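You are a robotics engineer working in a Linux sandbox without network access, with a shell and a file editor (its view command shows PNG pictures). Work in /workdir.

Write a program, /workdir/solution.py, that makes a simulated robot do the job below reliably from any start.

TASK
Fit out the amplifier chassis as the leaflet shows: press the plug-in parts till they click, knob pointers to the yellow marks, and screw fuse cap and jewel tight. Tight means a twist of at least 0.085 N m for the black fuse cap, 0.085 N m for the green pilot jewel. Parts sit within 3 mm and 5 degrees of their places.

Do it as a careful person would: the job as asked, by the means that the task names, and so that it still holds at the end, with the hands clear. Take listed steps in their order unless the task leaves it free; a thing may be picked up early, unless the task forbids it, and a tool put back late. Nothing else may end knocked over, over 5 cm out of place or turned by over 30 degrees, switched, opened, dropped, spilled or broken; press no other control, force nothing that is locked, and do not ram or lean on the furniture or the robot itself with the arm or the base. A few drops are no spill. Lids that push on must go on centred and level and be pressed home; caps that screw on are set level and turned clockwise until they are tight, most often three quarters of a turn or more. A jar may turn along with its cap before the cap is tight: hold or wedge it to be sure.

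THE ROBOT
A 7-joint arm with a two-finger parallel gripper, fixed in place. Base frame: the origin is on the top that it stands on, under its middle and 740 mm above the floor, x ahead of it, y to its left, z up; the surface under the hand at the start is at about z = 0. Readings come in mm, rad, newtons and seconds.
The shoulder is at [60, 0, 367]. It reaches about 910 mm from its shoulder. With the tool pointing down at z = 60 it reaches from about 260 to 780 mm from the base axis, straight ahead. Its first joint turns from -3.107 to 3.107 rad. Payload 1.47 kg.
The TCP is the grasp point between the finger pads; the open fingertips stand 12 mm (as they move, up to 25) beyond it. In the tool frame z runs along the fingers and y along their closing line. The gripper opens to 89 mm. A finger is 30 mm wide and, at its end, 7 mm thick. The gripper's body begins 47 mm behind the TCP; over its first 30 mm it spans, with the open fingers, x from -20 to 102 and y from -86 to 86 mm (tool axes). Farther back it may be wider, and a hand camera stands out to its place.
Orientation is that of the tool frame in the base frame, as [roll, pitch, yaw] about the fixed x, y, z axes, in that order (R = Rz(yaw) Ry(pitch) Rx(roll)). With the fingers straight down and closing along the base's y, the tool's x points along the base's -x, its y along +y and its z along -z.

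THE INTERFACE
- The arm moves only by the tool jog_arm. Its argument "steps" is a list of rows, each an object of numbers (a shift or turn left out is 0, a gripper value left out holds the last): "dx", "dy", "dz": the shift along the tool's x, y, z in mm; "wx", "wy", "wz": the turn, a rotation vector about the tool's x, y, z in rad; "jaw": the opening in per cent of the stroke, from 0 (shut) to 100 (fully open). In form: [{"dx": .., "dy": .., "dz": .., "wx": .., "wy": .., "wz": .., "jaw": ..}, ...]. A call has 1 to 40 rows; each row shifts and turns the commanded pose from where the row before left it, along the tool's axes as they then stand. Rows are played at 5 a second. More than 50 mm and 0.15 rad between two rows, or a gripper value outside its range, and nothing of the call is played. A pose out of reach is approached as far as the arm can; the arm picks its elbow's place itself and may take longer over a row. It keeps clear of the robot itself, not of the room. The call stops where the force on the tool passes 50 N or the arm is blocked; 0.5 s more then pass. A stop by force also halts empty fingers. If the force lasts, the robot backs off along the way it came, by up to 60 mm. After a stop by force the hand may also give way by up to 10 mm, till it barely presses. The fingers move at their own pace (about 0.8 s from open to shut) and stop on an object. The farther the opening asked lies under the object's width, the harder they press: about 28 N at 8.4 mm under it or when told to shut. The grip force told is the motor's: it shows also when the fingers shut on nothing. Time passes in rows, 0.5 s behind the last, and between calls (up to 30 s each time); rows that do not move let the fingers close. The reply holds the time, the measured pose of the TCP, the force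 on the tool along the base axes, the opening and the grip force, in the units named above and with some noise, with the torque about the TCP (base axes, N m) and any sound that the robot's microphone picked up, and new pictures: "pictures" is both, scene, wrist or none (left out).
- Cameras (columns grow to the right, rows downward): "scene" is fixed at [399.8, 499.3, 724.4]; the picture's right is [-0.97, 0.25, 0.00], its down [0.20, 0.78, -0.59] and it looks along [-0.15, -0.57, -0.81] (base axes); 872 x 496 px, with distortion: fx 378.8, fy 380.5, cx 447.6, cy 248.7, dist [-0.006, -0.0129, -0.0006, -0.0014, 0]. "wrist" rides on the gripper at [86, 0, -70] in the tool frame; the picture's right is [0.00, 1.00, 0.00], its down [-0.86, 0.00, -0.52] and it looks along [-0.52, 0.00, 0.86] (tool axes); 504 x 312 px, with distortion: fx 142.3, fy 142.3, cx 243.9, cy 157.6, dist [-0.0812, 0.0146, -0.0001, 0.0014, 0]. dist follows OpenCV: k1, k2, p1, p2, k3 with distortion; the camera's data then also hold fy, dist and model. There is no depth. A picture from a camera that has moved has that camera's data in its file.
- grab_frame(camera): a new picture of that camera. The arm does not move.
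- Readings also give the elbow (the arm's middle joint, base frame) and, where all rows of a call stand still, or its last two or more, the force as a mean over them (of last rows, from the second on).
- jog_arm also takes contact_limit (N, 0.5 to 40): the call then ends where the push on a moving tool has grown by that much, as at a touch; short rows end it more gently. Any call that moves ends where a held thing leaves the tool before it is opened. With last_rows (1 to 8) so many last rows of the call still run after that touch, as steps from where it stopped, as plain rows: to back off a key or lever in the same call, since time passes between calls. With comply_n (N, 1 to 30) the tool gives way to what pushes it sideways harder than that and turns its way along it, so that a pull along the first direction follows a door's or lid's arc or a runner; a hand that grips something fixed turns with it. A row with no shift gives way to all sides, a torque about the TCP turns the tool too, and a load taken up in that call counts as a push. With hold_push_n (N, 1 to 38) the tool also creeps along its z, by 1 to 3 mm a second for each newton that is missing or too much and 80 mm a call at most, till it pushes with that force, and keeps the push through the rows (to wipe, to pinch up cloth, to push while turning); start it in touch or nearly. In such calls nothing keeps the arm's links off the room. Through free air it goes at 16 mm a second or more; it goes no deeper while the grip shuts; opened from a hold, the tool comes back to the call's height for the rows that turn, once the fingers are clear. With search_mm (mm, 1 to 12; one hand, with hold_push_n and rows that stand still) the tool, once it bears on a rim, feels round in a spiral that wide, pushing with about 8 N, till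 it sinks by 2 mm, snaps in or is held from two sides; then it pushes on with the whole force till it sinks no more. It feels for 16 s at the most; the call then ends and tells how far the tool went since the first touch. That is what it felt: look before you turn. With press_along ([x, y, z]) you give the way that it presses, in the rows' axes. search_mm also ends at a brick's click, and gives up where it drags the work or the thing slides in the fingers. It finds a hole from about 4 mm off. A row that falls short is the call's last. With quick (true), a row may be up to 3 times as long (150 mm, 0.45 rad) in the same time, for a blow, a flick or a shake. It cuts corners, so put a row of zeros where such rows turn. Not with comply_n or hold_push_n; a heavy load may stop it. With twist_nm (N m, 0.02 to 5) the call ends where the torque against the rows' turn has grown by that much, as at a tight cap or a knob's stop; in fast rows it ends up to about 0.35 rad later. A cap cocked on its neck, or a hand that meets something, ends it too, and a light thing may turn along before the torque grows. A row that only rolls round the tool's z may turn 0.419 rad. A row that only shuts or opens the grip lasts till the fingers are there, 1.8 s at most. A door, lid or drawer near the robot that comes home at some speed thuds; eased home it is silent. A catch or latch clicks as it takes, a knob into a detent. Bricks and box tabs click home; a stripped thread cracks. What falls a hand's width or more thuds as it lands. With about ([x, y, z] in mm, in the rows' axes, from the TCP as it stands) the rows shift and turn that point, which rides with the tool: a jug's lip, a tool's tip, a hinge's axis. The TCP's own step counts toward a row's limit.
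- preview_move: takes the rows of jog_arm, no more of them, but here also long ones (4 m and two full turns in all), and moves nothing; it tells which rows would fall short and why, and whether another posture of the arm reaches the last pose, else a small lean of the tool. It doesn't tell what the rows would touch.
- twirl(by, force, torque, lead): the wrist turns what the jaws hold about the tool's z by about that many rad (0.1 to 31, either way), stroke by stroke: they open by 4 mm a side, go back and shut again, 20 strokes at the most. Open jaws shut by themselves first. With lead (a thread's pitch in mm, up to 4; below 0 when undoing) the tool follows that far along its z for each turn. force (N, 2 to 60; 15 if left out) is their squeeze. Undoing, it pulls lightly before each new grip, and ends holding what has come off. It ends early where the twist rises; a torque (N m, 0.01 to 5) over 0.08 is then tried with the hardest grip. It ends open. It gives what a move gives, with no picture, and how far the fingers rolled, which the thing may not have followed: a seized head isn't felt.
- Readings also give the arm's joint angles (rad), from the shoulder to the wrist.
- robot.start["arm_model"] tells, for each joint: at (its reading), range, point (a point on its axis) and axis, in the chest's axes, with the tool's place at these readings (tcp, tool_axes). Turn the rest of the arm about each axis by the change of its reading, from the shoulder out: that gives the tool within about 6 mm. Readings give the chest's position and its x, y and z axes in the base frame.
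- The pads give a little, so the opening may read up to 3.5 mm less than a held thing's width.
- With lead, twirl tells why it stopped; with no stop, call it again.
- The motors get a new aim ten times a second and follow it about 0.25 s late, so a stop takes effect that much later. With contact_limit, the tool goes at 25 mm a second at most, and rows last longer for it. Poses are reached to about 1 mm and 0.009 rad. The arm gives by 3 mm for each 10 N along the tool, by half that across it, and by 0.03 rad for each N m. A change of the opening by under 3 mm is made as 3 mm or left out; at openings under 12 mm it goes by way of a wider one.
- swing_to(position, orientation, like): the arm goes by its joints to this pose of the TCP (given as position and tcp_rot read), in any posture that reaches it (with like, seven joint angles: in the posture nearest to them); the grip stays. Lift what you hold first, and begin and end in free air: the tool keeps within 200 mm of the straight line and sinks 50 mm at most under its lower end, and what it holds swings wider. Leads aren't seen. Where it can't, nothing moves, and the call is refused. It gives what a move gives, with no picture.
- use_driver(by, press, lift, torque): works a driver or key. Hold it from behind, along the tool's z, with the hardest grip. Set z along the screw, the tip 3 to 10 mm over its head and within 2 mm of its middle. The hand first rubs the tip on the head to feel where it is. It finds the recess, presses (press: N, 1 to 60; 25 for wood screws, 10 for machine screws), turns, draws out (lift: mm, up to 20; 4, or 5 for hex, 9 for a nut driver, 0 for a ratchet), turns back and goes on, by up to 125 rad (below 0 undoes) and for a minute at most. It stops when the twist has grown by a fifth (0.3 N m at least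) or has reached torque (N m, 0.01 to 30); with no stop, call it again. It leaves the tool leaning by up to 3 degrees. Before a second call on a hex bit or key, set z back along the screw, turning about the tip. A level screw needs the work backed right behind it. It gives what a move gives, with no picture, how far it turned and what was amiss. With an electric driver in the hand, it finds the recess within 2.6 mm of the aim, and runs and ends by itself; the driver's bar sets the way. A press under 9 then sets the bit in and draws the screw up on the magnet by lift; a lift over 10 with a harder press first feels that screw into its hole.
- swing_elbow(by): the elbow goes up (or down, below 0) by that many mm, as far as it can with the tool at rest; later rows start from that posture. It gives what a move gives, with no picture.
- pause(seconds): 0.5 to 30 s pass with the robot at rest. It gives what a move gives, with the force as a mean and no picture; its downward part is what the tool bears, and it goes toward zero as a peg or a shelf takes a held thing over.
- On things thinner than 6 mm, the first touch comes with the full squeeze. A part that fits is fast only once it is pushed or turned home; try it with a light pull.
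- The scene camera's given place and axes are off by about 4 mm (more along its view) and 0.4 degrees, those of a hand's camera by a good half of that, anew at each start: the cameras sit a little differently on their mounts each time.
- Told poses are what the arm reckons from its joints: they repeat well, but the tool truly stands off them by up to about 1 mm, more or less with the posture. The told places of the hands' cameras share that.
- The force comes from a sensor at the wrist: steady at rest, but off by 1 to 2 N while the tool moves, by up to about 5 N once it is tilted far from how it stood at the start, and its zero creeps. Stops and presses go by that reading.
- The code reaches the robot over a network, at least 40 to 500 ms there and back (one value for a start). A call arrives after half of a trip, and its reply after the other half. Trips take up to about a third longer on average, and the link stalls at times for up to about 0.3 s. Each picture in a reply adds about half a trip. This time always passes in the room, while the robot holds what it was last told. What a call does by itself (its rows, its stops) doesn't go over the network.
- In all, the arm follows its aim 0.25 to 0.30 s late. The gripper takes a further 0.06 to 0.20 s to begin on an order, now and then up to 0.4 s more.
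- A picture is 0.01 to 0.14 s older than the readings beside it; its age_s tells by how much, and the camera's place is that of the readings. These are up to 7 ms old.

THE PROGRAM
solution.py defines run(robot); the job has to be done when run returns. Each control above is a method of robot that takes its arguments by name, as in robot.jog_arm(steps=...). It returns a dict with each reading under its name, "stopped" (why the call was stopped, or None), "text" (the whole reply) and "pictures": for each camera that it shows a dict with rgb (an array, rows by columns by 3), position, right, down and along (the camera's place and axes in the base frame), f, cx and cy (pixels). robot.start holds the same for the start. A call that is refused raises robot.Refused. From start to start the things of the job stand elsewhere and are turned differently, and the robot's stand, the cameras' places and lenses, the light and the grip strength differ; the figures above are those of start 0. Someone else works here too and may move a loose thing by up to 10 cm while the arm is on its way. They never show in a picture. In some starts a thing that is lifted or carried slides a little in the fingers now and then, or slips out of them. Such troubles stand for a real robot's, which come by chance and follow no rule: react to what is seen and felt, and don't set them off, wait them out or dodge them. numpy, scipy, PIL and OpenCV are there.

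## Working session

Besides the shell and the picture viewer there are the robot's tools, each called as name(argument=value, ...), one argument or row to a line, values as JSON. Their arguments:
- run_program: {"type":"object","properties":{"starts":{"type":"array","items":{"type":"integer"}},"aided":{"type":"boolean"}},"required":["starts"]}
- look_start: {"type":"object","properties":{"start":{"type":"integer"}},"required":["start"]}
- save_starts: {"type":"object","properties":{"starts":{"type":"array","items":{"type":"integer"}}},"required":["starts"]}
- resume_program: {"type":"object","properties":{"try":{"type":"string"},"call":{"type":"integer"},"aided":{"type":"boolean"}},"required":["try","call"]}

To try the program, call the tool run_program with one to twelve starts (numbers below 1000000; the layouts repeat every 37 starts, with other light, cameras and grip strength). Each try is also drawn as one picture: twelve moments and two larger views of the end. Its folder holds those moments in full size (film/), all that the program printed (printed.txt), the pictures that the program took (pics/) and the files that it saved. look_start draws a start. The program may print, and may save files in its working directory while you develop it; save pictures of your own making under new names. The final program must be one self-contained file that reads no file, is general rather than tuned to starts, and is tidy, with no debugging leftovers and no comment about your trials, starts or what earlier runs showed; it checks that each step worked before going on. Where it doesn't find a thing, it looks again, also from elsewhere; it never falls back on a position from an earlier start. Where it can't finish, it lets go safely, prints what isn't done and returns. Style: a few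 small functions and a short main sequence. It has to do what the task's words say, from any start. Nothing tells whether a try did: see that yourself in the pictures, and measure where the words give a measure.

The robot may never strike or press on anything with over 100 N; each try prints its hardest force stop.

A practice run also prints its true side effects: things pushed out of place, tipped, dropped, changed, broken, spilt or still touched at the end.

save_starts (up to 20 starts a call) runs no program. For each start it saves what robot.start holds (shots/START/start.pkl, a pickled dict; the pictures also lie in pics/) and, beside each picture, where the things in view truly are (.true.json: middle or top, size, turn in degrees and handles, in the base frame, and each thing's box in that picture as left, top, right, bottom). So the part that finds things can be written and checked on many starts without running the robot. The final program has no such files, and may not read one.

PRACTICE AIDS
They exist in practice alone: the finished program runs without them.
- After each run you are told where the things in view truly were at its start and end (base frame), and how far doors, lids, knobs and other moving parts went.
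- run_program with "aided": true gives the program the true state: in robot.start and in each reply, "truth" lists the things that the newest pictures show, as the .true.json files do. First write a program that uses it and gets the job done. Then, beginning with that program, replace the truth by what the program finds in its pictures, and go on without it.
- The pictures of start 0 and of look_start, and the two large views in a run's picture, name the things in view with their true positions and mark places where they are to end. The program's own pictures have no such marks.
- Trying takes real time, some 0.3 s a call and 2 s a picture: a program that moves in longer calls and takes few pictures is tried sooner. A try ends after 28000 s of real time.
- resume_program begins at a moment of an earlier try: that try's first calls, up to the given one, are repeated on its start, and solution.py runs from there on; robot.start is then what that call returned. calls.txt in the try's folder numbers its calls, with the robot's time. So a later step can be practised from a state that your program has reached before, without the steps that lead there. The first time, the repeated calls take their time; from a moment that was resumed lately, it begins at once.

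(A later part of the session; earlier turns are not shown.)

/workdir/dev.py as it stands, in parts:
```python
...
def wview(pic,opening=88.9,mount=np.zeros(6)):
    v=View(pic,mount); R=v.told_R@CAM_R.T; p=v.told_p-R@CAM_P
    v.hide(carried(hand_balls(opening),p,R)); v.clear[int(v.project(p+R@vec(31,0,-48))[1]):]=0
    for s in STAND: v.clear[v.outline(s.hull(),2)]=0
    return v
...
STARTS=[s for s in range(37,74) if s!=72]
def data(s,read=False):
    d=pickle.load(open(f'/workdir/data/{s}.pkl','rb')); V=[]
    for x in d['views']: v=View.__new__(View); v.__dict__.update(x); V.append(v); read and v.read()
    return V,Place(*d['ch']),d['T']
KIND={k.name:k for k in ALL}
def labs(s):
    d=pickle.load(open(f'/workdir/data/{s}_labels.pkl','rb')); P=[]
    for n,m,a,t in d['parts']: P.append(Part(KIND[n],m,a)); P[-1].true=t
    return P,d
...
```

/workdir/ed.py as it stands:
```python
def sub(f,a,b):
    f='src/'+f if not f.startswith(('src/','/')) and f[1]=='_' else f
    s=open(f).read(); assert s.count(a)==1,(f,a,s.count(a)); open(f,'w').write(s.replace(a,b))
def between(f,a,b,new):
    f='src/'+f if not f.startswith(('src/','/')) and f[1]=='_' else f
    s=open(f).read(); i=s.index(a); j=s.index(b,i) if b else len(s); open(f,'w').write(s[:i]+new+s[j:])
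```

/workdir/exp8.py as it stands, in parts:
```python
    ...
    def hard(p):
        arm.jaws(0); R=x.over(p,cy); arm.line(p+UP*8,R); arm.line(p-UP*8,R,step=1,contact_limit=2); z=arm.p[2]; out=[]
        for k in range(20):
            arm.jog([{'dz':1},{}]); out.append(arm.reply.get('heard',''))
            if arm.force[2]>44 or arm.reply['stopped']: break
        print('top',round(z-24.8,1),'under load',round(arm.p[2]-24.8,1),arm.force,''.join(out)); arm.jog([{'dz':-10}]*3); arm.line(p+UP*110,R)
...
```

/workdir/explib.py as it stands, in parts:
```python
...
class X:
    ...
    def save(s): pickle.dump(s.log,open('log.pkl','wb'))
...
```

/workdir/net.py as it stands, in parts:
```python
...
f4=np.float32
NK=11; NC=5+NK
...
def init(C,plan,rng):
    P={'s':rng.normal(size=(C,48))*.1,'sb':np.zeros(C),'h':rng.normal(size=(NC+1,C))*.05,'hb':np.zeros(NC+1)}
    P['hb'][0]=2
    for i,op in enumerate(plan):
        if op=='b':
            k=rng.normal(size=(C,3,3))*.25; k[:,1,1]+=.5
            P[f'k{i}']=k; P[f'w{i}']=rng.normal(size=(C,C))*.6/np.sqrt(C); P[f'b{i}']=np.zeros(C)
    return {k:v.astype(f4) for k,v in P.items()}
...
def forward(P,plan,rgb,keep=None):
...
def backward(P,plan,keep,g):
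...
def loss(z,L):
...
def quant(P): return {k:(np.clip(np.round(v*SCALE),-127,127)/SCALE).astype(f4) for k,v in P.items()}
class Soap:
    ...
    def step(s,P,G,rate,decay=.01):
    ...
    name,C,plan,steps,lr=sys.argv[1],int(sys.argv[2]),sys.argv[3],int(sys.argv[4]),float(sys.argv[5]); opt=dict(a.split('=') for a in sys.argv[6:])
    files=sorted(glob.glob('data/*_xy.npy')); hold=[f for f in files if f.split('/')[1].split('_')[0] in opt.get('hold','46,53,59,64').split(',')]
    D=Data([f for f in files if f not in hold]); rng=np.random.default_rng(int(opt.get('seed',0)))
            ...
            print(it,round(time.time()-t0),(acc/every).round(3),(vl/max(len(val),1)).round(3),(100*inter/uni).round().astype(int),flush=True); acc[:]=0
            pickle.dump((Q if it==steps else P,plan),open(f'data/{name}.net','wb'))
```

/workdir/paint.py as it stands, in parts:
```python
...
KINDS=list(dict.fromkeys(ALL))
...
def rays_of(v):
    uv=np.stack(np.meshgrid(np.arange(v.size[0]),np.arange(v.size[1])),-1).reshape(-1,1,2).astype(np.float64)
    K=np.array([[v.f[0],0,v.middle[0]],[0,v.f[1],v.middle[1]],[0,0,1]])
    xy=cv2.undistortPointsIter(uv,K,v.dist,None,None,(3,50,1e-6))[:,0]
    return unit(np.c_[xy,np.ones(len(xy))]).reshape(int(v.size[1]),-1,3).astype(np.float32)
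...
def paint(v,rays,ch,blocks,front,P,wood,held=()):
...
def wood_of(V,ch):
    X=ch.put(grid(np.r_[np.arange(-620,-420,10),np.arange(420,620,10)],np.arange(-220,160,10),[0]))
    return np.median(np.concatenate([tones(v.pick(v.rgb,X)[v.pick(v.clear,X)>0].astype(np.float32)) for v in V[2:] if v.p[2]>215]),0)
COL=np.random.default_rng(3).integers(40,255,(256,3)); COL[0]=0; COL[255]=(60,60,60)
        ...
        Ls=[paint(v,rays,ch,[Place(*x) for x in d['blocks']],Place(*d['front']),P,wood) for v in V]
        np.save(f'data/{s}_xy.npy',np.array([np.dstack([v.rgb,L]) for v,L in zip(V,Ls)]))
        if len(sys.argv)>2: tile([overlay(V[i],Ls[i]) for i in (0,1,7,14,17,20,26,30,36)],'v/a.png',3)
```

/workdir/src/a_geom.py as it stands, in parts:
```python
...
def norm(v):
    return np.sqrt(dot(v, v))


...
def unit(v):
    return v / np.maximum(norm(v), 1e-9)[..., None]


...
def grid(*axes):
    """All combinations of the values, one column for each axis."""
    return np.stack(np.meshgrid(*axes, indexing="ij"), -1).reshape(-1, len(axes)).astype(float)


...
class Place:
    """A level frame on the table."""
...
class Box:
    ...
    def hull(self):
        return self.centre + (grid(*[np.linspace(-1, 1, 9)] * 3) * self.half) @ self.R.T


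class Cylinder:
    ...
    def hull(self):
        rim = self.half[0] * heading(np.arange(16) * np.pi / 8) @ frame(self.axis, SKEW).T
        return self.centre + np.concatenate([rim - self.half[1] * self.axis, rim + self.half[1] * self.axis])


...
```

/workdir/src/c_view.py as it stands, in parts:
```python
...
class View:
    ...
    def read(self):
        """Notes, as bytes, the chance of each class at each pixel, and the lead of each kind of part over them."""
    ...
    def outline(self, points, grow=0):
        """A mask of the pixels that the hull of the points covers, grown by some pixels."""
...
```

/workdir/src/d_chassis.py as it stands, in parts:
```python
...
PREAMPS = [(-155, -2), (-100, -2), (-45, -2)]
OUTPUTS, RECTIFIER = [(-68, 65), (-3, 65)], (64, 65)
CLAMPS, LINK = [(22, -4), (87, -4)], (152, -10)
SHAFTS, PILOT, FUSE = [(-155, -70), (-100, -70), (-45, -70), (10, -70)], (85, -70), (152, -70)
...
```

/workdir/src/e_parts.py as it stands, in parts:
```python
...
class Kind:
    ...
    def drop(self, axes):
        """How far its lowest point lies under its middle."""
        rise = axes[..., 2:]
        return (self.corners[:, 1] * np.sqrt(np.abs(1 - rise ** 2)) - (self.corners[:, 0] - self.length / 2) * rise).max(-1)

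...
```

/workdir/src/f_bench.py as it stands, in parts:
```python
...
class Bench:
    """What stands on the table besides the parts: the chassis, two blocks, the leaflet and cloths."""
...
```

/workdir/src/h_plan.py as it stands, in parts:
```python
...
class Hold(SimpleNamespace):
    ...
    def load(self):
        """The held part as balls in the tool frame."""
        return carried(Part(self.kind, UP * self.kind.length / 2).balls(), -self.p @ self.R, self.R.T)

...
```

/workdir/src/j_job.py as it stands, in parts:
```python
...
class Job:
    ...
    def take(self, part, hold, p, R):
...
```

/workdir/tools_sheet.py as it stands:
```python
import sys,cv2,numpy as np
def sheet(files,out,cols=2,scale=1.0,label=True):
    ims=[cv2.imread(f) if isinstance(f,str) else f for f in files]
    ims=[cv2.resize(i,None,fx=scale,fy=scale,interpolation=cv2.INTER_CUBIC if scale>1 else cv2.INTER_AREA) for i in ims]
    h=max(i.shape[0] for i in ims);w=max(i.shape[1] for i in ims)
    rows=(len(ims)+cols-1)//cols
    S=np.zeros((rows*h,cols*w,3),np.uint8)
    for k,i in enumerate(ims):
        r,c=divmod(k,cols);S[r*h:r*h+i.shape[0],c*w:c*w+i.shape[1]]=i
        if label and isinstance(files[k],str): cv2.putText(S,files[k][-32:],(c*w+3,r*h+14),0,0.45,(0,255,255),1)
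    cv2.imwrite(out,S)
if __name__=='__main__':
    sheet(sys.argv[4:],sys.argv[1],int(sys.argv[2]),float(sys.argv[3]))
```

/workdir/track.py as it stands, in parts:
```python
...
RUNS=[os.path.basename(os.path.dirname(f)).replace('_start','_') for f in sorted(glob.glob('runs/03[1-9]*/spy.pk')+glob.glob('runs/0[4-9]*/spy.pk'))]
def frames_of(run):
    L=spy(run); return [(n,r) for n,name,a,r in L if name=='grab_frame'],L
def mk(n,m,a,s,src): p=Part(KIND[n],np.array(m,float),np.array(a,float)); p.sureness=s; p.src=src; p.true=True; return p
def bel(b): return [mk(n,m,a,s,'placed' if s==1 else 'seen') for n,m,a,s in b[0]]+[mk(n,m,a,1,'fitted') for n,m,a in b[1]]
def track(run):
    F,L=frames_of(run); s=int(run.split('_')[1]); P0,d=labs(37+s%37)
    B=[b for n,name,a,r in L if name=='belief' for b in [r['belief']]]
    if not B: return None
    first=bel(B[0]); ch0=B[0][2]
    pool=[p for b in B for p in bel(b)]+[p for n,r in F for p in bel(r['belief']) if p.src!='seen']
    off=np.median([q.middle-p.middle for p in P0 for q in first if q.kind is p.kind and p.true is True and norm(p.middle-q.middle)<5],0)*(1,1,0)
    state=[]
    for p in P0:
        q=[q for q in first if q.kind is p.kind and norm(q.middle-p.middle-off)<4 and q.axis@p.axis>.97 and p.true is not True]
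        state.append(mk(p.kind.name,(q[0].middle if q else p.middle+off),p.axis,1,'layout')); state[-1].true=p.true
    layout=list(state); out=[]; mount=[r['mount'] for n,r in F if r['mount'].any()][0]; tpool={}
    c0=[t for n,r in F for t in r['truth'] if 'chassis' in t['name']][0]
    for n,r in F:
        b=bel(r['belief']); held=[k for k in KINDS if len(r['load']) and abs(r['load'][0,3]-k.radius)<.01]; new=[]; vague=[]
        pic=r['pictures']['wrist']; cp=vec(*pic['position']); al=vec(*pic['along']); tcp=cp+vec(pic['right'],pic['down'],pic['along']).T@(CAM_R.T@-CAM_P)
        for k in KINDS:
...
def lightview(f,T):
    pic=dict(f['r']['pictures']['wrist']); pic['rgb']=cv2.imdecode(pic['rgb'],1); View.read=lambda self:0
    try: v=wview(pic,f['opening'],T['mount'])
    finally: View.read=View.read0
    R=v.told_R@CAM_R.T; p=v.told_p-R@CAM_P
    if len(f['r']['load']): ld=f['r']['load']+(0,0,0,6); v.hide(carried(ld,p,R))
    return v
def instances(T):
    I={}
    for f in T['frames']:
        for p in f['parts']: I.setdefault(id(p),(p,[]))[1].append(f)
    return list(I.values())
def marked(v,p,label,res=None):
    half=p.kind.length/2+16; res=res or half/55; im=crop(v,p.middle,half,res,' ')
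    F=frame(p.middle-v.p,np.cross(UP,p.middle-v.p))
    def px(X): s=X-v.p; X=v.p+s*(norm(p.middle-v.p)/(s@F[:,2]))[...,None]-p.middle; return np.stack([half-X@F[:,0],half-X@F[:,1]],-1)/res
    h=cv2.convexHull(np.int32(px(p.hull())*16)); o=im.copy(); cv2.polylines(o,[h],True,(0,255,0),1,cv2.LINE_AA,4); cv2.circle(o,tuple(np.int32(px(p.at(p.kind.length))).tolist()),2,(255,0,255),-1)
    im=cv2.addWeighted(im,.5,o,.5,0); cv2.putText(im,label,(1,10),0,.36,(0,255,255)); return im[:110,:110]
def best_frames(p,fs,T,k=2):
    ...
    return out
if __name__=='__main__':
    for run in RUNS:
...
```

```bash
cd /workdir; export OMP_NUM_THREADS=1 OPENBLAS_NUM_THREADS=1; python3 - <<'E'
from ed import *
import re
s=open('track.py').read()
s=s.replace("s=int(run.split('_')[1]); P0,d=labs(37+s%37)\n","s=int(run.split('_')[1])\n")
s=s.replace("    first=bel(B[0]); ch0=B[0][2]\n","""    first=bel(B[0]); ch0=B[0][2]
    if s%37!=35: P0,d=labs(37+s%37)
    else:
        P0=bel(B[0]); m=[r['mount'] for n,r in F if r['mount'].any()][0]; b=Bench([wview(dict(r['pictures']['wrist'],rgb=cv2.imdecode(r['pictures']['wrist']['rgb'],1)),88.9,m) for n,r in F[:17]],Place(*ch0)); d=dict(blocks=[x.pose for x in b.blocks],front=b.front.pose)
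""")
s=s[:s.index("if __name__")]+'''def cached(run):
    T=pickle.load(open(f'data/track_{run}.pk','rb')); P=[]
    for n,m,a,src,tr in T['parts']: P.append(mk(n,m,a,1,src)); P[-1].true=tr; P[-1].i=len(P)-1
    R=dict(frames_of(run)[0])
    for f in T['frames']: f['r']=R[f['n']]; f['parts']=[P[i] for i in f['parts']]; f['vague']=[(c,KIND[k]) for c,k in f['vague']]
    T.update(parts=P,ch=Place(*T['ch']),blocks=[Place(*x) for x in T['blocks']],front=Place(*T['front'])); return T
def store(run,T):
    P=T.get('parts') or [p for p,fs in instances(T)]; ix={id(p):i for i,p in enumerate(P)}
    pickle.dump(dict(T,parts=[(p.kind.name,p.middle,p.axis,p.src,p.true) for p in P],ch=T['ch'].pose,blocks=[x.pose for x in T['blocks']],front=T['front'].pose,
        frames=[dict(f,r=None,parts=[ix[id(p)] for p in f['parts']],vague=[(c,k.name) for c,k in f['vague']]) for f in T['frames']]),open(f'data/track_{run}.pk','wb'))
def tracked(): return [f[11:-3] for f in sorted(glob.glob('data/track_*.pk'))]
if __name__=='__main__':
    for run in RUNS[int(sys.argv[1])::2]:
        if os.path.exists(f'data/track_{run}.pk'): continue
        T=track(run)
        if not T: print(run,'none'); continue
        F=T['frames']; I=instances(T); store(run,T)
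        print(run,T['off'],len(F),'vague',sum(bool(f['vague']) for f in F),'moved',sum(f['moved'] for f in F),'missing',sum(bool(f['missing']) for f in F),'inst',len(I),[(p.kind.name,p.src,len(fs)) for p,fs in I if p.src=='seen'])
'''
open('track.py','w').write(s)
E
python3 track.py 0 > v/t0.txt & python3 track.py 1 > v/t1.txt; wait; cat v/t0.txt v/t1.txt | sort | tail -15
cat > sheets.py <<'E'
from track import *
import collections
S=collections.defaultdict(list)
for run in tracked():
    T=cached(run)
    for p,fs in instances(T):
        if p.kind.length<40 and p.kind is not KNOB and p.src in('placed','seen','truth','truth+placed','truth+seen'):
            b=best_frames(p,fs,T,2)
            if b: S[p.kind.name].append(np.hstack([marked(v,p,f'{run[4:]}.{p.i} {p.src[:2]}{len(fs)}' if j==0 else '') for j,(f,v) in enumerate((b+b)[:2])]))
for k,ims in S.items(): print(k,len(ims)); tile(ims,f'v/s_{k.replace(" ","")}.png',7)
E
time python3 sheets.py
```

```text
032_109 [0. 0. 0.] 22 vague 13 moved 0 missing 0 inst 22 []
032_110 [0.64 0.16 0.  ] 73 vague 0 moved 0 missing 0 inst 31 []
032_111 [ 1.4  -1.36 -0.  ] 70 vague 0 moved 0 missing 0 inst 41 []
033_123 [ 0.27 -1.28 -0.  ] 92 vague 0 moved 0 missing 0 inst 34 []
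033_124 [ 0.16  1.4  -0.  ] 77 vague 0 moved 0 missing 0 inst 30 []
033_125 [-0.27  0.41  0.  ] 80 vague 0 moved 0 missing 0 inst 55 []
033_126 [ 1.36 -0.19 -0.  ] 95 vague 0 moved 0 missing 0 inst 41 []
033_127 [ 0.72  0.26 -0.  ] 85 vague 0 moved 0 missing 0 inst 42 []
033_128 [ 0.42 -1.14  0.  ] 87 vague 0 moved 0 missing 0 inst 37 []
033_129 [ 0.76  0.71 -0.  ] 42 vague 0 moved 0 missing 0 inst 22 []
033_130 [ 0.6   1.16 -0.  ] 100 vague 0 moved 0 missing 0 inst 35 []
033_131 [ 0.03 -0.91 -0.  ] 97 vague 0 moved 0 missing 0 inst 37 []
033_132 [-1.61 -0.82  0.  ] 75 vague 45 moved 0 missing 0 inst 28 []
033_133 [ 0.63 -0.55  0.  ] 82 vague 0 moved 0 missing 0 inst 51 []
033_146 [0. 0. 0.] 91 vague 52 moved 0 missing 0 inst 48 []
fuse 57
fuse cap 35
jewel 34
link plug 36
pilot bulb 18
real	0m12.441s
user	0m11.877s
sys	0m0.399s
```

View /workdir/v/s_linkplug.png

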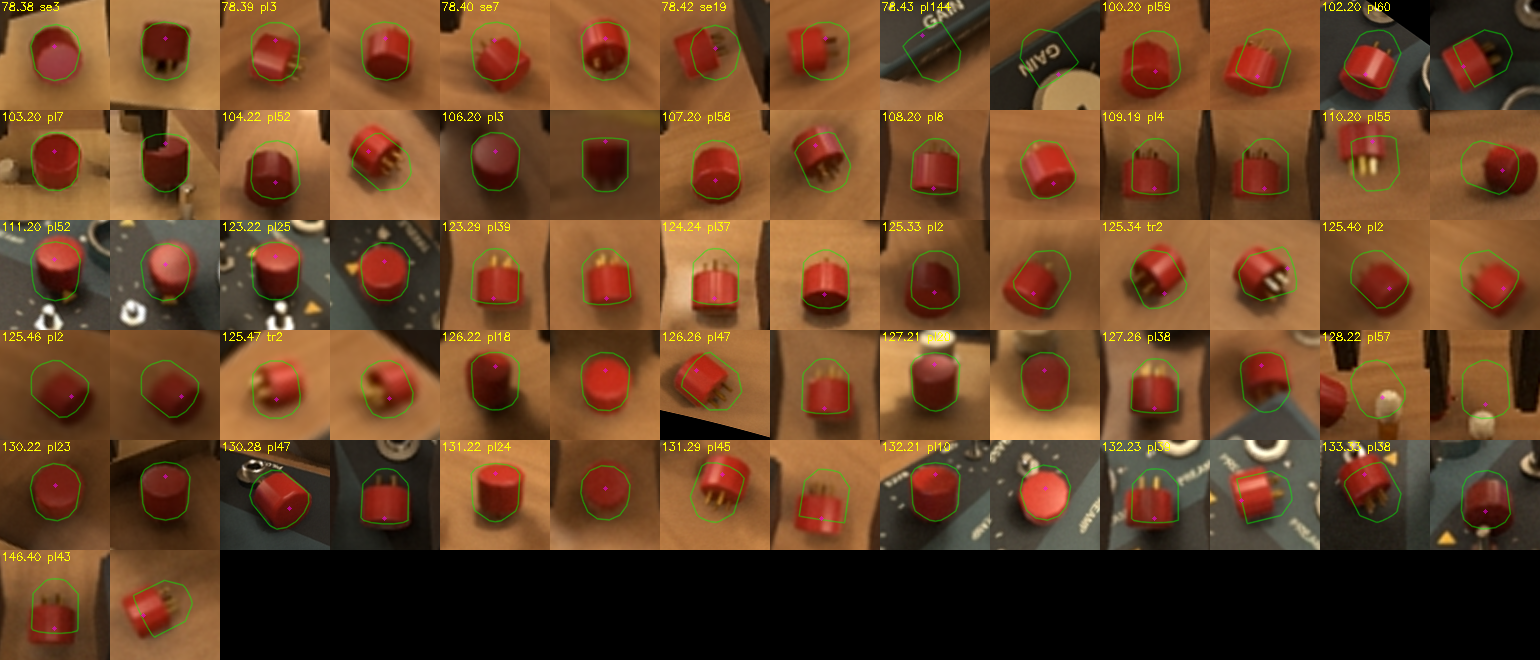

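View /workdir/v/s_fuse.png

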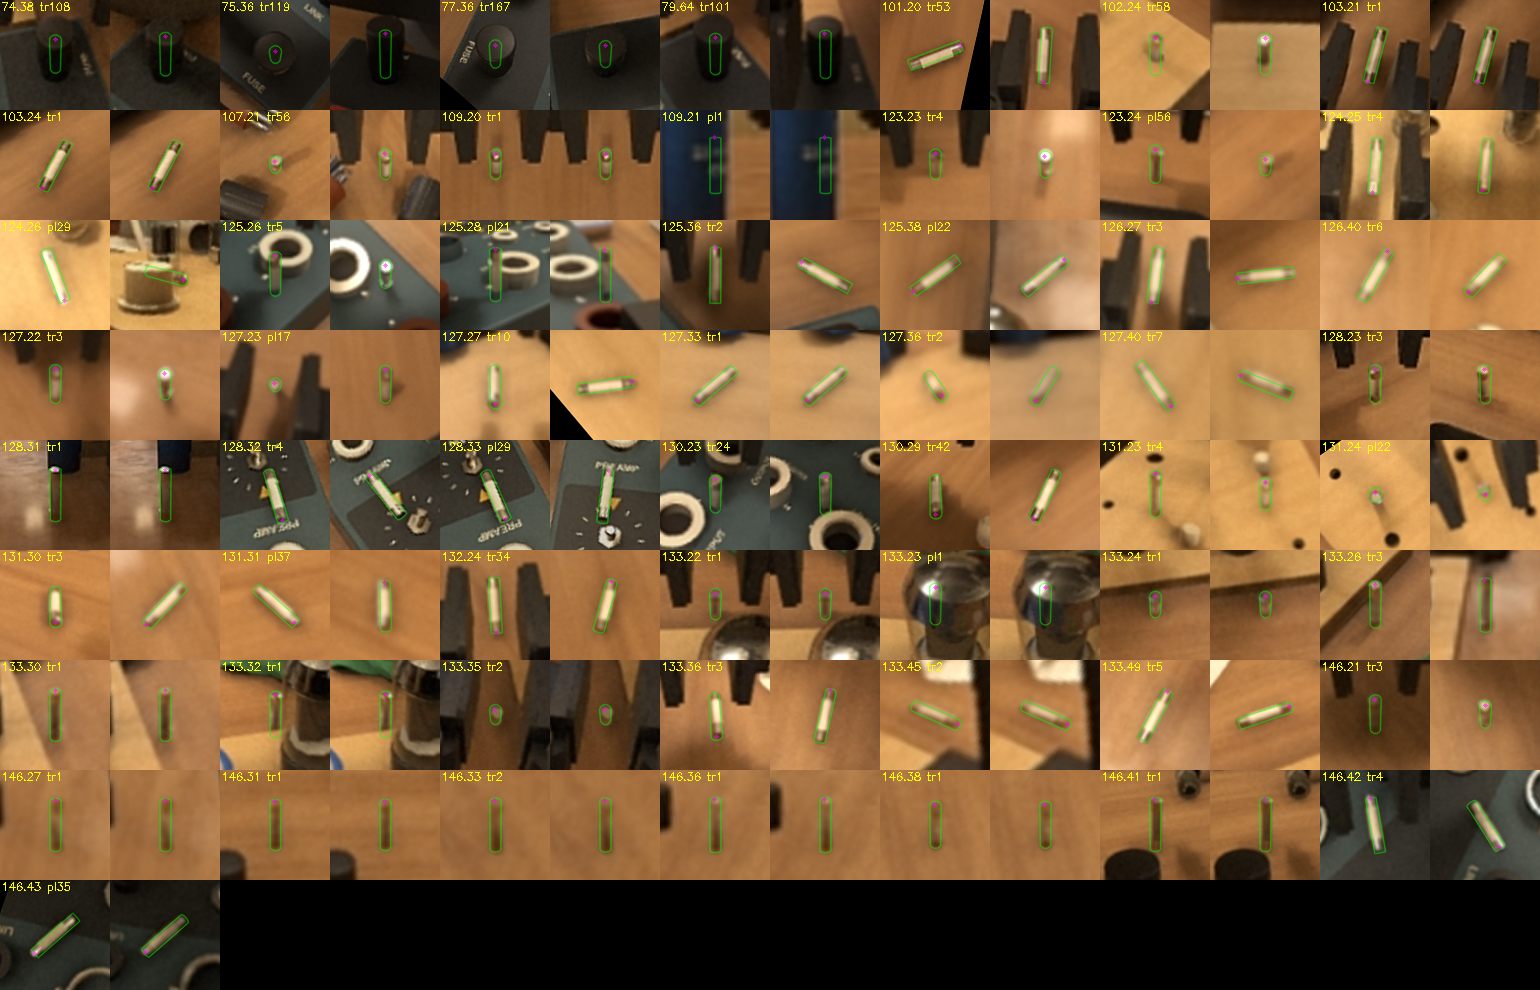

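```bash
cd /workdir; python3 -c "
import cv2,numpy as np
a=[cv2.imread(f'v/s_{k}.png') for k in ('fusecap','jewel','pilotbulb')]
cv2.imwrite('v/a.png',np.vstack(a))"
```

```text
(no output)
```

View /workdir/v/a.png

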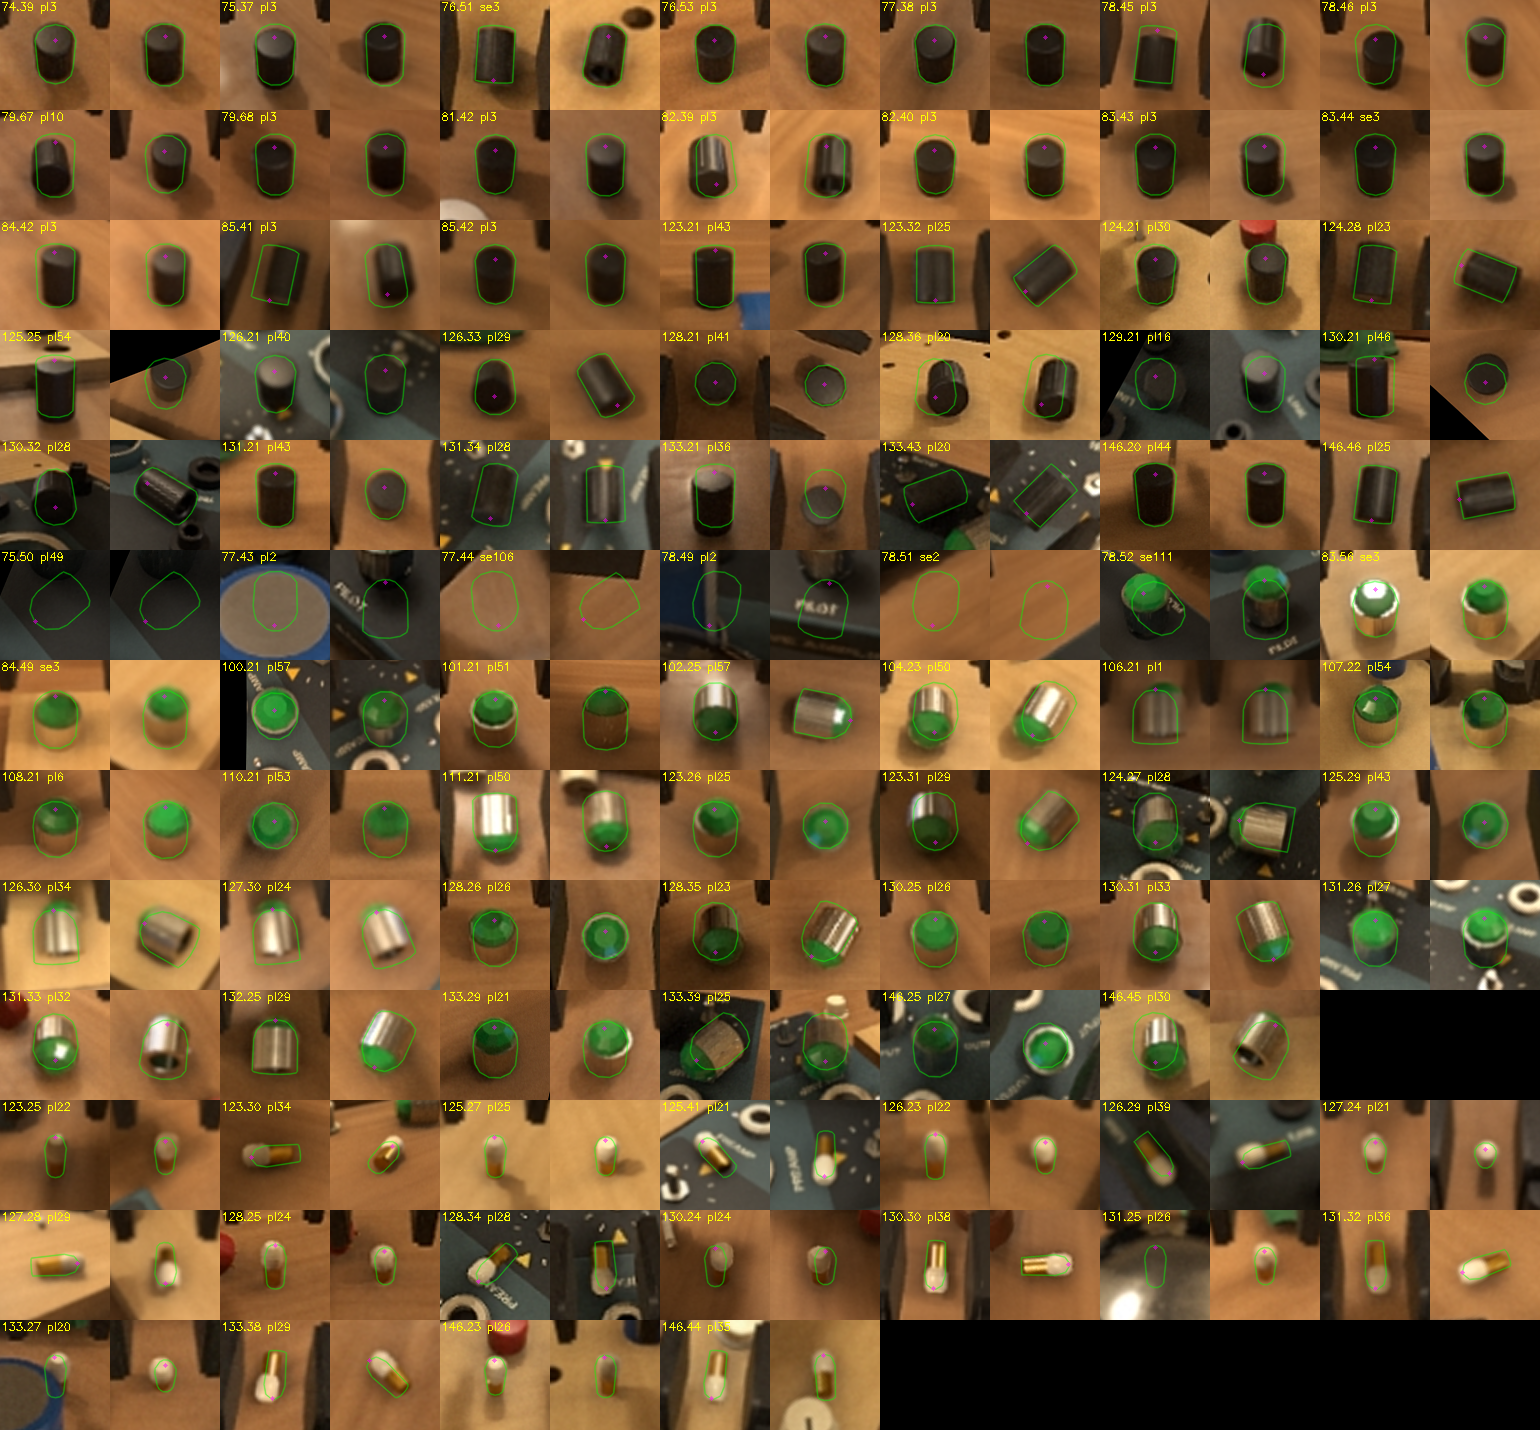

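```bash
cd /workdir; export OMP_NUM_THREADS=1 OPENBLAS_NUM_THREADS=1; grep -h "end " runs/031*/trace.txt | tail -11
cat > paint2.py <<'E'
from track import *
import paint as PA
BAD={'031_75':[50],'031_77':[43,44],'031_78':[38,39,40,41,42,43,49,50,51,52],'033_125':[34,47]}
BAD1={'032_110':[20],'033_128':[22]} if 'first' in sys.argv else {}
def support(p,ch,blocks,fitted):
    low=p.middle[2]-p.kind.drop(p.axis); x=ch.take(p.middle)
    if abs(x[0])<190 and abs(x[1])<100: return 4 if fitted else 3
    if low>14: return 1
    return 2 if low>3 else 0
def records(v,L,P,ch,blocks,key,rng):
    R=[]; C=(L.astype(int)-5)//3
    for p in P:
        k=KINDS.index(p.kind); m=v.outline(p.hull(),1)&(C==k); n=m.sum()
        if n>=6:
            y,x=np.nonzero(m); fitted=p.axis[2]>.99 and min(norm(ch.take(p.middle)[:2]-s) for s in PREAMPS+OUTPUTS+[RECTIFIER,LINK,PILOT,FUSE]+CLAMPS+SHAFTS)<6
            R.append((x.mean(),y.mean(),k,0 if p.axis[2]>.9 else 2 if p.axis[2]<-.9 else 1,support(p,ch,blocks,fitted),hash((key,)+tuple(np.round(p.middle/12).tolist()))%10**9,n,norm(p.middle-v.p),v.p[2]))
    y,x=np.nonzero(L[::8,::8]<255)
    for i in rng.choice(len(x),14) if len(x) else []: R.append((8*x[i],8*y[i],11,0,0,0,0,0,v.p[2]))
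    return R
def do_run(run):
    T=cached(run); rng=np.random.default_rng(0); X=[]; R=[]; bad=BAD.get(run,[])+BAD1.get(run,[]); ch=T['ch']; s=int(run.split('_')[1])
    V=[lightview(f,T) for f in T['frames'][:17]]; rays=PA.rays_of(V[0]); wood=PA.wood_of(V,ch); ns=[]
    for j,f in enumerate(T['frames']):
        if f['moved'] or f['missing'] or len(T['frames'])>120 and (j<17 or j%2): continue
        v=lightview(f,T); L=PA.paint(v,rays,ch,T['blocks'],T['front'],[p for p in f['parts'] if p.i not in bad],wood)
        if run[:3]=='031' and any(p.i in bad for p in f['parts']): continue
        for c,k,extra in [(c,k,8) for c,k in f['vague']]+[(p.middle,p.kind,25) for p in f['parts'] if p.i in bad]:
            r=np.hypot(k.radius,k.length/2)+extra; L[v.outline(c+r*unit(grid(*[[-1,-.4,.4,1]]*3)))]=255
        R+=[(len(X),)+r for r in records(v,L,f['parts'],ch,T['blocks'],s%37,rng)]; X.append(np.dstack([v.rgb,L])); ns.append(f['n'])
    np.save(f'data/r{run}_xy.npy',np.array(X)); np.save(f'data/r{run}_rec.npy',np.array(R)); np.save(f'data/r{run}_ns.npy',ns)
def do_old(s):
    V,ch,T=data(s); P,d=labs(s); XY=np.load(f'data/{s}_xy.npy',mmap_mode='r'); rng=np.random.default_rng(0)
    np.save(f'data/{s}_rec.npy',np.array([(i,)+r for i,v in enumerate(V) for r in records(v,XY[i,...,3],P,ch,None,s%37,rng)]))
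if __name__=='__main__':
    h=int(sys.argv[1]); t=time.time()
    for run in [r for r in tracked() if not('new' in sys.argv and os.path.exists(f'data/r{r}_xy.npy')) and not('coll' in sys.argv and r[:3]=='031')][h::2]: do_run(run); print(run,round(time.time()-t),flush=True)
    for s in STARTS[h::2]:
        if not os.path.exists(f'data/{s}_rec.npy'): do_old(s)
E
(python3 paint2.py 0 first > v/p0.txt 2>&1 &  python3 paint2.py 1 first > v/p1.txt 2>&1 &) ; sleep 45; cat v/p0.txt v/p1.txt
```

```text
[2098] end 80 min, cpu 334 s, rss 362 MB
[450] take <screening can [423.9 391.4  14.4] [-0.78, -0.63, 0.0] s0.72 v1.3> (lean 180 w64.0 o78 send h0 r1.1) [423.8 391.6  36.7] tilt15
[459] put <screening can [ 80.2 470.9  14.4] [-0.87, 0.5, 0.0] s1.00 v0.0> (lean 180 w64.0 o78 send h0 r1.1) [ 83.2 476.1  35.9] tilt0
[1712] end 80 min, cpu 189 s, rss 748 MB
[320] take <preamp valve [430.3 573.4  10.5] [-0.18, -0.98, 0.0] s0.56 v1.7> (lean 90 w59.4 o73 send h0 r1.8) [434.3 573.2  25.3] tilt0
[329] put <preamp valve [ 79.1 489.5  10.5] [-1.0, 0.0, 0.0] s1.00 v0.0> (lean 90 w59.4 o73 send h0 r1.8) [ 79.7 485.5  25.3] tilt0
[460] take <screening can [420.1 668.7  14.4] [-0.87, 0.49, 0.0] s0.72 v2.2> (lean -90 w64.0 o78 send h0 r1.1) [418.3 665.5  35.7] tilt15
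[470] put <screening can [ 79.1 489.5  14.4] [0.5, -0.87, 0.0] s1.00 v0.0> (lean -90 w64.0 o78 send h0 r1.1) [ 77.4 488.5  35.9] tilt0
[725] take <fuse cap [ 336.9 -186.8   10.3] [-0.97, -0.23, 0.0] s0.60 v2.0> (lean 180 w28.0 o42 send h0 r1.2) [ 338.3 -192.7   33.3] tilt0
[735] put <fuse cap [ 418.9 -270.6   10.3] [0.0, 1.0, 0.0] s1.00 v0.0> (lean 180 w28.0 o42 send h0 r1.2) [ 412.9 -270.6   33.3] tilt0
[1358] end 59 min, cpu 171 s, rss 327 MB
031_74 15
031_76 32
031_75 16
031_77 33
```

```bash
cd /workdir; export OMP_NUM_THREADS=1 OPENBLAS_NUM_THREADS=1; cat > net2.py <<'E'
from net import *
import net,os,collections
H,W=312,504
class Data2:
    def __init__(s,files):
        s.fd=[os.open(f,os.O_RDONLY) for f in files]; s.head=[np.load(f,mmap_mode='r').offset for f in files]
        R=s.R=np.concatenate([np.c_[np.full(len(r),a),r] for a,f in enumerate(files) for r in [np.load(f.replace('_xy','_rec'))]])
        kind=R[:,4].astype(int); w=np.zeros(len(R)); pk=f4([1.1,1.1,1,2.4,2.2,1,1.3,1.6,1.2,1,1.2,3.5])
        for k in range(NK+1):
            I=np.flatnonzero(kind==k)
            if k==NK: w[I]=1
            else:
                r=R[I]; view=np.clip(260/r[:,9],0,1.3)**1.5*np.clip(r[:,8]/np.median(r[:,8]),.2,1.2)**.5; grp=r[:,5]*8+r[:,6]
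                inst=np.unique(np.c_[grp,r[:,7]],axis=0,return_inverse=True)[1].ravel(); x=view/np.bincount(inst,view)[inst]**.65
                for g in np.unique(grp): m=grp==g; x[m]*=x[m].sum()**-.5
                w[I]=x
            w[I]*=pk[k]/w[I].sum()
        s.w=w/w.sum(); s.kind=kind; s.hard=np.full(len(R),np.nan); s.reweigh()
    def reweigh(s):
        w=s.w.copy()
        for k in range(NK+1):
            I=(s.kind==k); h=s.hard[I]
            if np.isfinite(h).sum()>200: m=np.nanmean(h); x=w[I]*np.clip(np.where(np.isfinite(h),h,m)/m,.15,5)**.6; w[I]=x*w[I].sum()/x.sum()
        s.cum=np.cumsum(w/w.sum())
    def batch(s,rng,n=4,size=80):
        I=np.empty((n*size,n*size,3),f4); L=np.empty((n*size,n*size),np.uint8); s.last=np.minimum(np.searchsorted(s.cum,rng.random(n*n)),len(s.R)-1)
        for j,i in enumerate(s.last):
            a,b,x,y=s.R[i,:4]; a=int(a); sp=5+np.sqrt(s.R[i,8])/5; x+=rng.normal()*sp; y+=rng.normal()*sp; y0=int(np.clip(y-60,0,H-120))
            X=np.frombuffer(os.pread(s.fd[a],120*W*4,s.head[a]+(int(b)*H+y0)*W*4),np.uint8).reshape(120,W,4); y-=y0
            t=rng.uniform(0,6.283); z=np.exp(rng.normal()*.13); A=z*np.array([[np.cos(t),-np.sin(t)],[np.sin(t),np.cos(t)]])*[rng.choice([-1,1]),1]
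            if rng.random()<.4: t=np.round(t/np.pi*2)*np.pi/2; A=np.round([[np.cos(t),-np.sin(t)],[np.sin(t),np.cos(t)]])*[rng.choice([-1,1]),1]
            o=np.round(np.array([x,y])-A@[size/2,size/2]); M=np.c_[A,o]
            im=cv2.warpAffine(X,M,(size,size),flags=cv2.INTER_CUBIC|cv2.WARP_INVERSE_MAP,borderMode=cv2.BORDER_REPLICATE)[...,:3].astype(f4)
            lab=cv2.warpAffine(X,M,(size,size),flags=cv2.INTER_NEAREST|cv2.WARP_INVERSE_MAP,borderValue=(0,0,0,255))[...,3]
            if rng.random()<.15: im=cv2.GaussianBlur(im,(0,0),rng.uniform(.4,.9))
            im=(im/128)**f4(np.exp(rng.normal()*.04))*f4(128*np.exp(rng.normal()*.1+rng.normal()*f4([.03,0,-.03])+rng.normal(size=3)*.008))
            if rng.random()<.3: im+=rng.standard_normal(im.shape,f4)*f4(rng.uniform(0,3.5))
            r,c=j//n*size,j%n*size; I[r:r+size,c:c+size]=im; L[r:r+size,c:c+size]=lab
            L[r:r+2,c:c+size]=L[r+size-2:r+size,c:c+size]=L[r:r+size,c:c+2]=L[r:r+size,c+size-2:c+size]=255
        return np.clip(I,0,255),L
    def note(s,g):
        e=np.abs(g[:NC]).sum(0).reshape(4,40,4,40).sum((1,3)).ravel(); h=s.hard[s.last]; s.hard[s.last]=np.where(np.isfinite(h),.5*h+.5*e,e)
def widen(P,plan,C,rng):
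    Q=init(C,plan,rng); c=len(P['sb'])
    for k,v in P.items():
        if k[0]=='w': Q[k][:c]=0; Q[k][:c,:c]=v; Q[k][c:]*=.4
        elif k=='h': Q[k][:]=0; Q[k][:,:c]=v
        elif k=='hb': Q[k]=v
        else: Q[k][:c]=v
    return Q
if __name__=='__main__':
    name,C,steps,lr,src=sys.argv[1],int(sys.argv[2]),int(sys.argv[3]),float(sys.argv[4]),sys.argv[5]; opt=dict(a.split('=') for a in sys.argv[6:])
    files=[f for f in sorted(glob.glob('data/*_xy.npy')) if os.path.exists(f.replace('_xy','_rec')) and '_109' not in f and '_146' not in f]; hold=[f for f in files if any(h in f for h in opt.get('hold','x').split(','))]
    D=Data2([f for f in files if f not in hold]); rng=np.random.default_rng(int(opt.get('seed',0))); val=[]; print(len(D.R),'records',flush=True)
    if hold: DV=Data2(hold); r2=np.random.default_rng(5); val=[(lambda I,L:(I.astype(np.uint8),L))(*DV.batch(r2)) for _ in range(50)]
    P,plan=pickle.load(open(src,'rb')); P=widen(P,plan,C,rng) if C>len(P['sb']) else P
    soap=Soap(P); t0=time.time(); acc=np.zeros(2); every=max(steps//20,50)
    for it in range(1,steps+1):
        Q=quant(P) if it>steps*.92 else P
        I,L=D.batch(rng); keep=[]; z=forward(Q,plan,I,keep); l1,l2,g,*_=loss(z,L); D.note(g); G=backward(Q,plan,keep,g); acc+=(l1,l2)
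        soap.step(P,G,lr*min(it/300,1)*(.01+.99*min(1,(1-it/steps)/.7)))
        if it%500==0: D.reweigh()
        if it%every==0:
            vl=np.zeros(2); inter=np.zeros(NC); uni=np.zeros(NC)+1e-9
            for I,L in val:
                a,b,_,p,T,w=loss(forward(Q,plan,I),L); vl+=(a,b); ok=w>0; h=(p.argmax(0)==np.arange(NC)[:,None])&ok; t=(T.argmax(0)==np.arange(NC)[:,None])&ok; inter+=(h&t).sum(1); uni+=(h|t).sum(1)
            print(it,round(time.time()-t0),(acc[0]/every).round(3),(vl[0]/max(len(val),1)).round(3),(100*inter/uni).round().astype(int),flush=True); acc[:]=0
            pickle.dump((Q if it==steps else P,plan),open(f'data/{name}.net','wb')); np.save(f'data/{name}_hard.npy',np.c_[D.R,D.hard]); pickle.dump([f for f in files if f not in hold],open(f'data/{name}_files.pk','wb'))
E
sleep 100; tail -n 3 v/p0.txt v/p1.txt; history 2>/dev/null | tail -1; ls data/*.net data/*.log 2>/dev/null; grep -l . data/*.log 2>/dev/null | head; tail -n 4 data/b32.log 2>/dev/null
```

```text
==> v/p0.txt <==
033_126 149
033_128 159
033_130 170

==> v/p1.txt <==
033_129 136
033_131 146
033_133 156
data/a24.net
data/a32.net
data/b32.net
data/b32_0.net
data/e0.net
data/e1.net
data/eall.net
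data/t.net
data/t1.net
data/t2.net
```

```bash
cd /workdir; export OMP_NUM_THREADS=1 OPENBLAS_NUM_THREADS=1; sleep 45; tail -n 2 v/p0.txt v/p1.txt; pgrep -af paint2; ls data/*_rec.npy | wc -l; cat > t15.py <<'E'
from dev import *
import paint as PA
ims=[]
for run,i in (('031_74',60),('031_76',120),('031_84',70),('033_130',50),('033_126',80),('032_104',30),('033_132',60),('031_83',140),('033_128',70)):
    X=np.load(f'data/r{run}_xy.npy',mmap_mode='r')[i]; ims.append(np.uint8(X[...,2::-1]*.55+PA.COL[X[...,3]]*.45))
tile(ims,'v/a.png',3)
E
python3 t15.py; nohup python3 net2.py c48a 48 9000 0.003 data/b32.net > v/c48a.log 2>&1 &
```

```text
==> v/p0.txt <==
033_132 178
033_146 187

==> v/p1.txt <==
033_131 146
033_133 156
71
```

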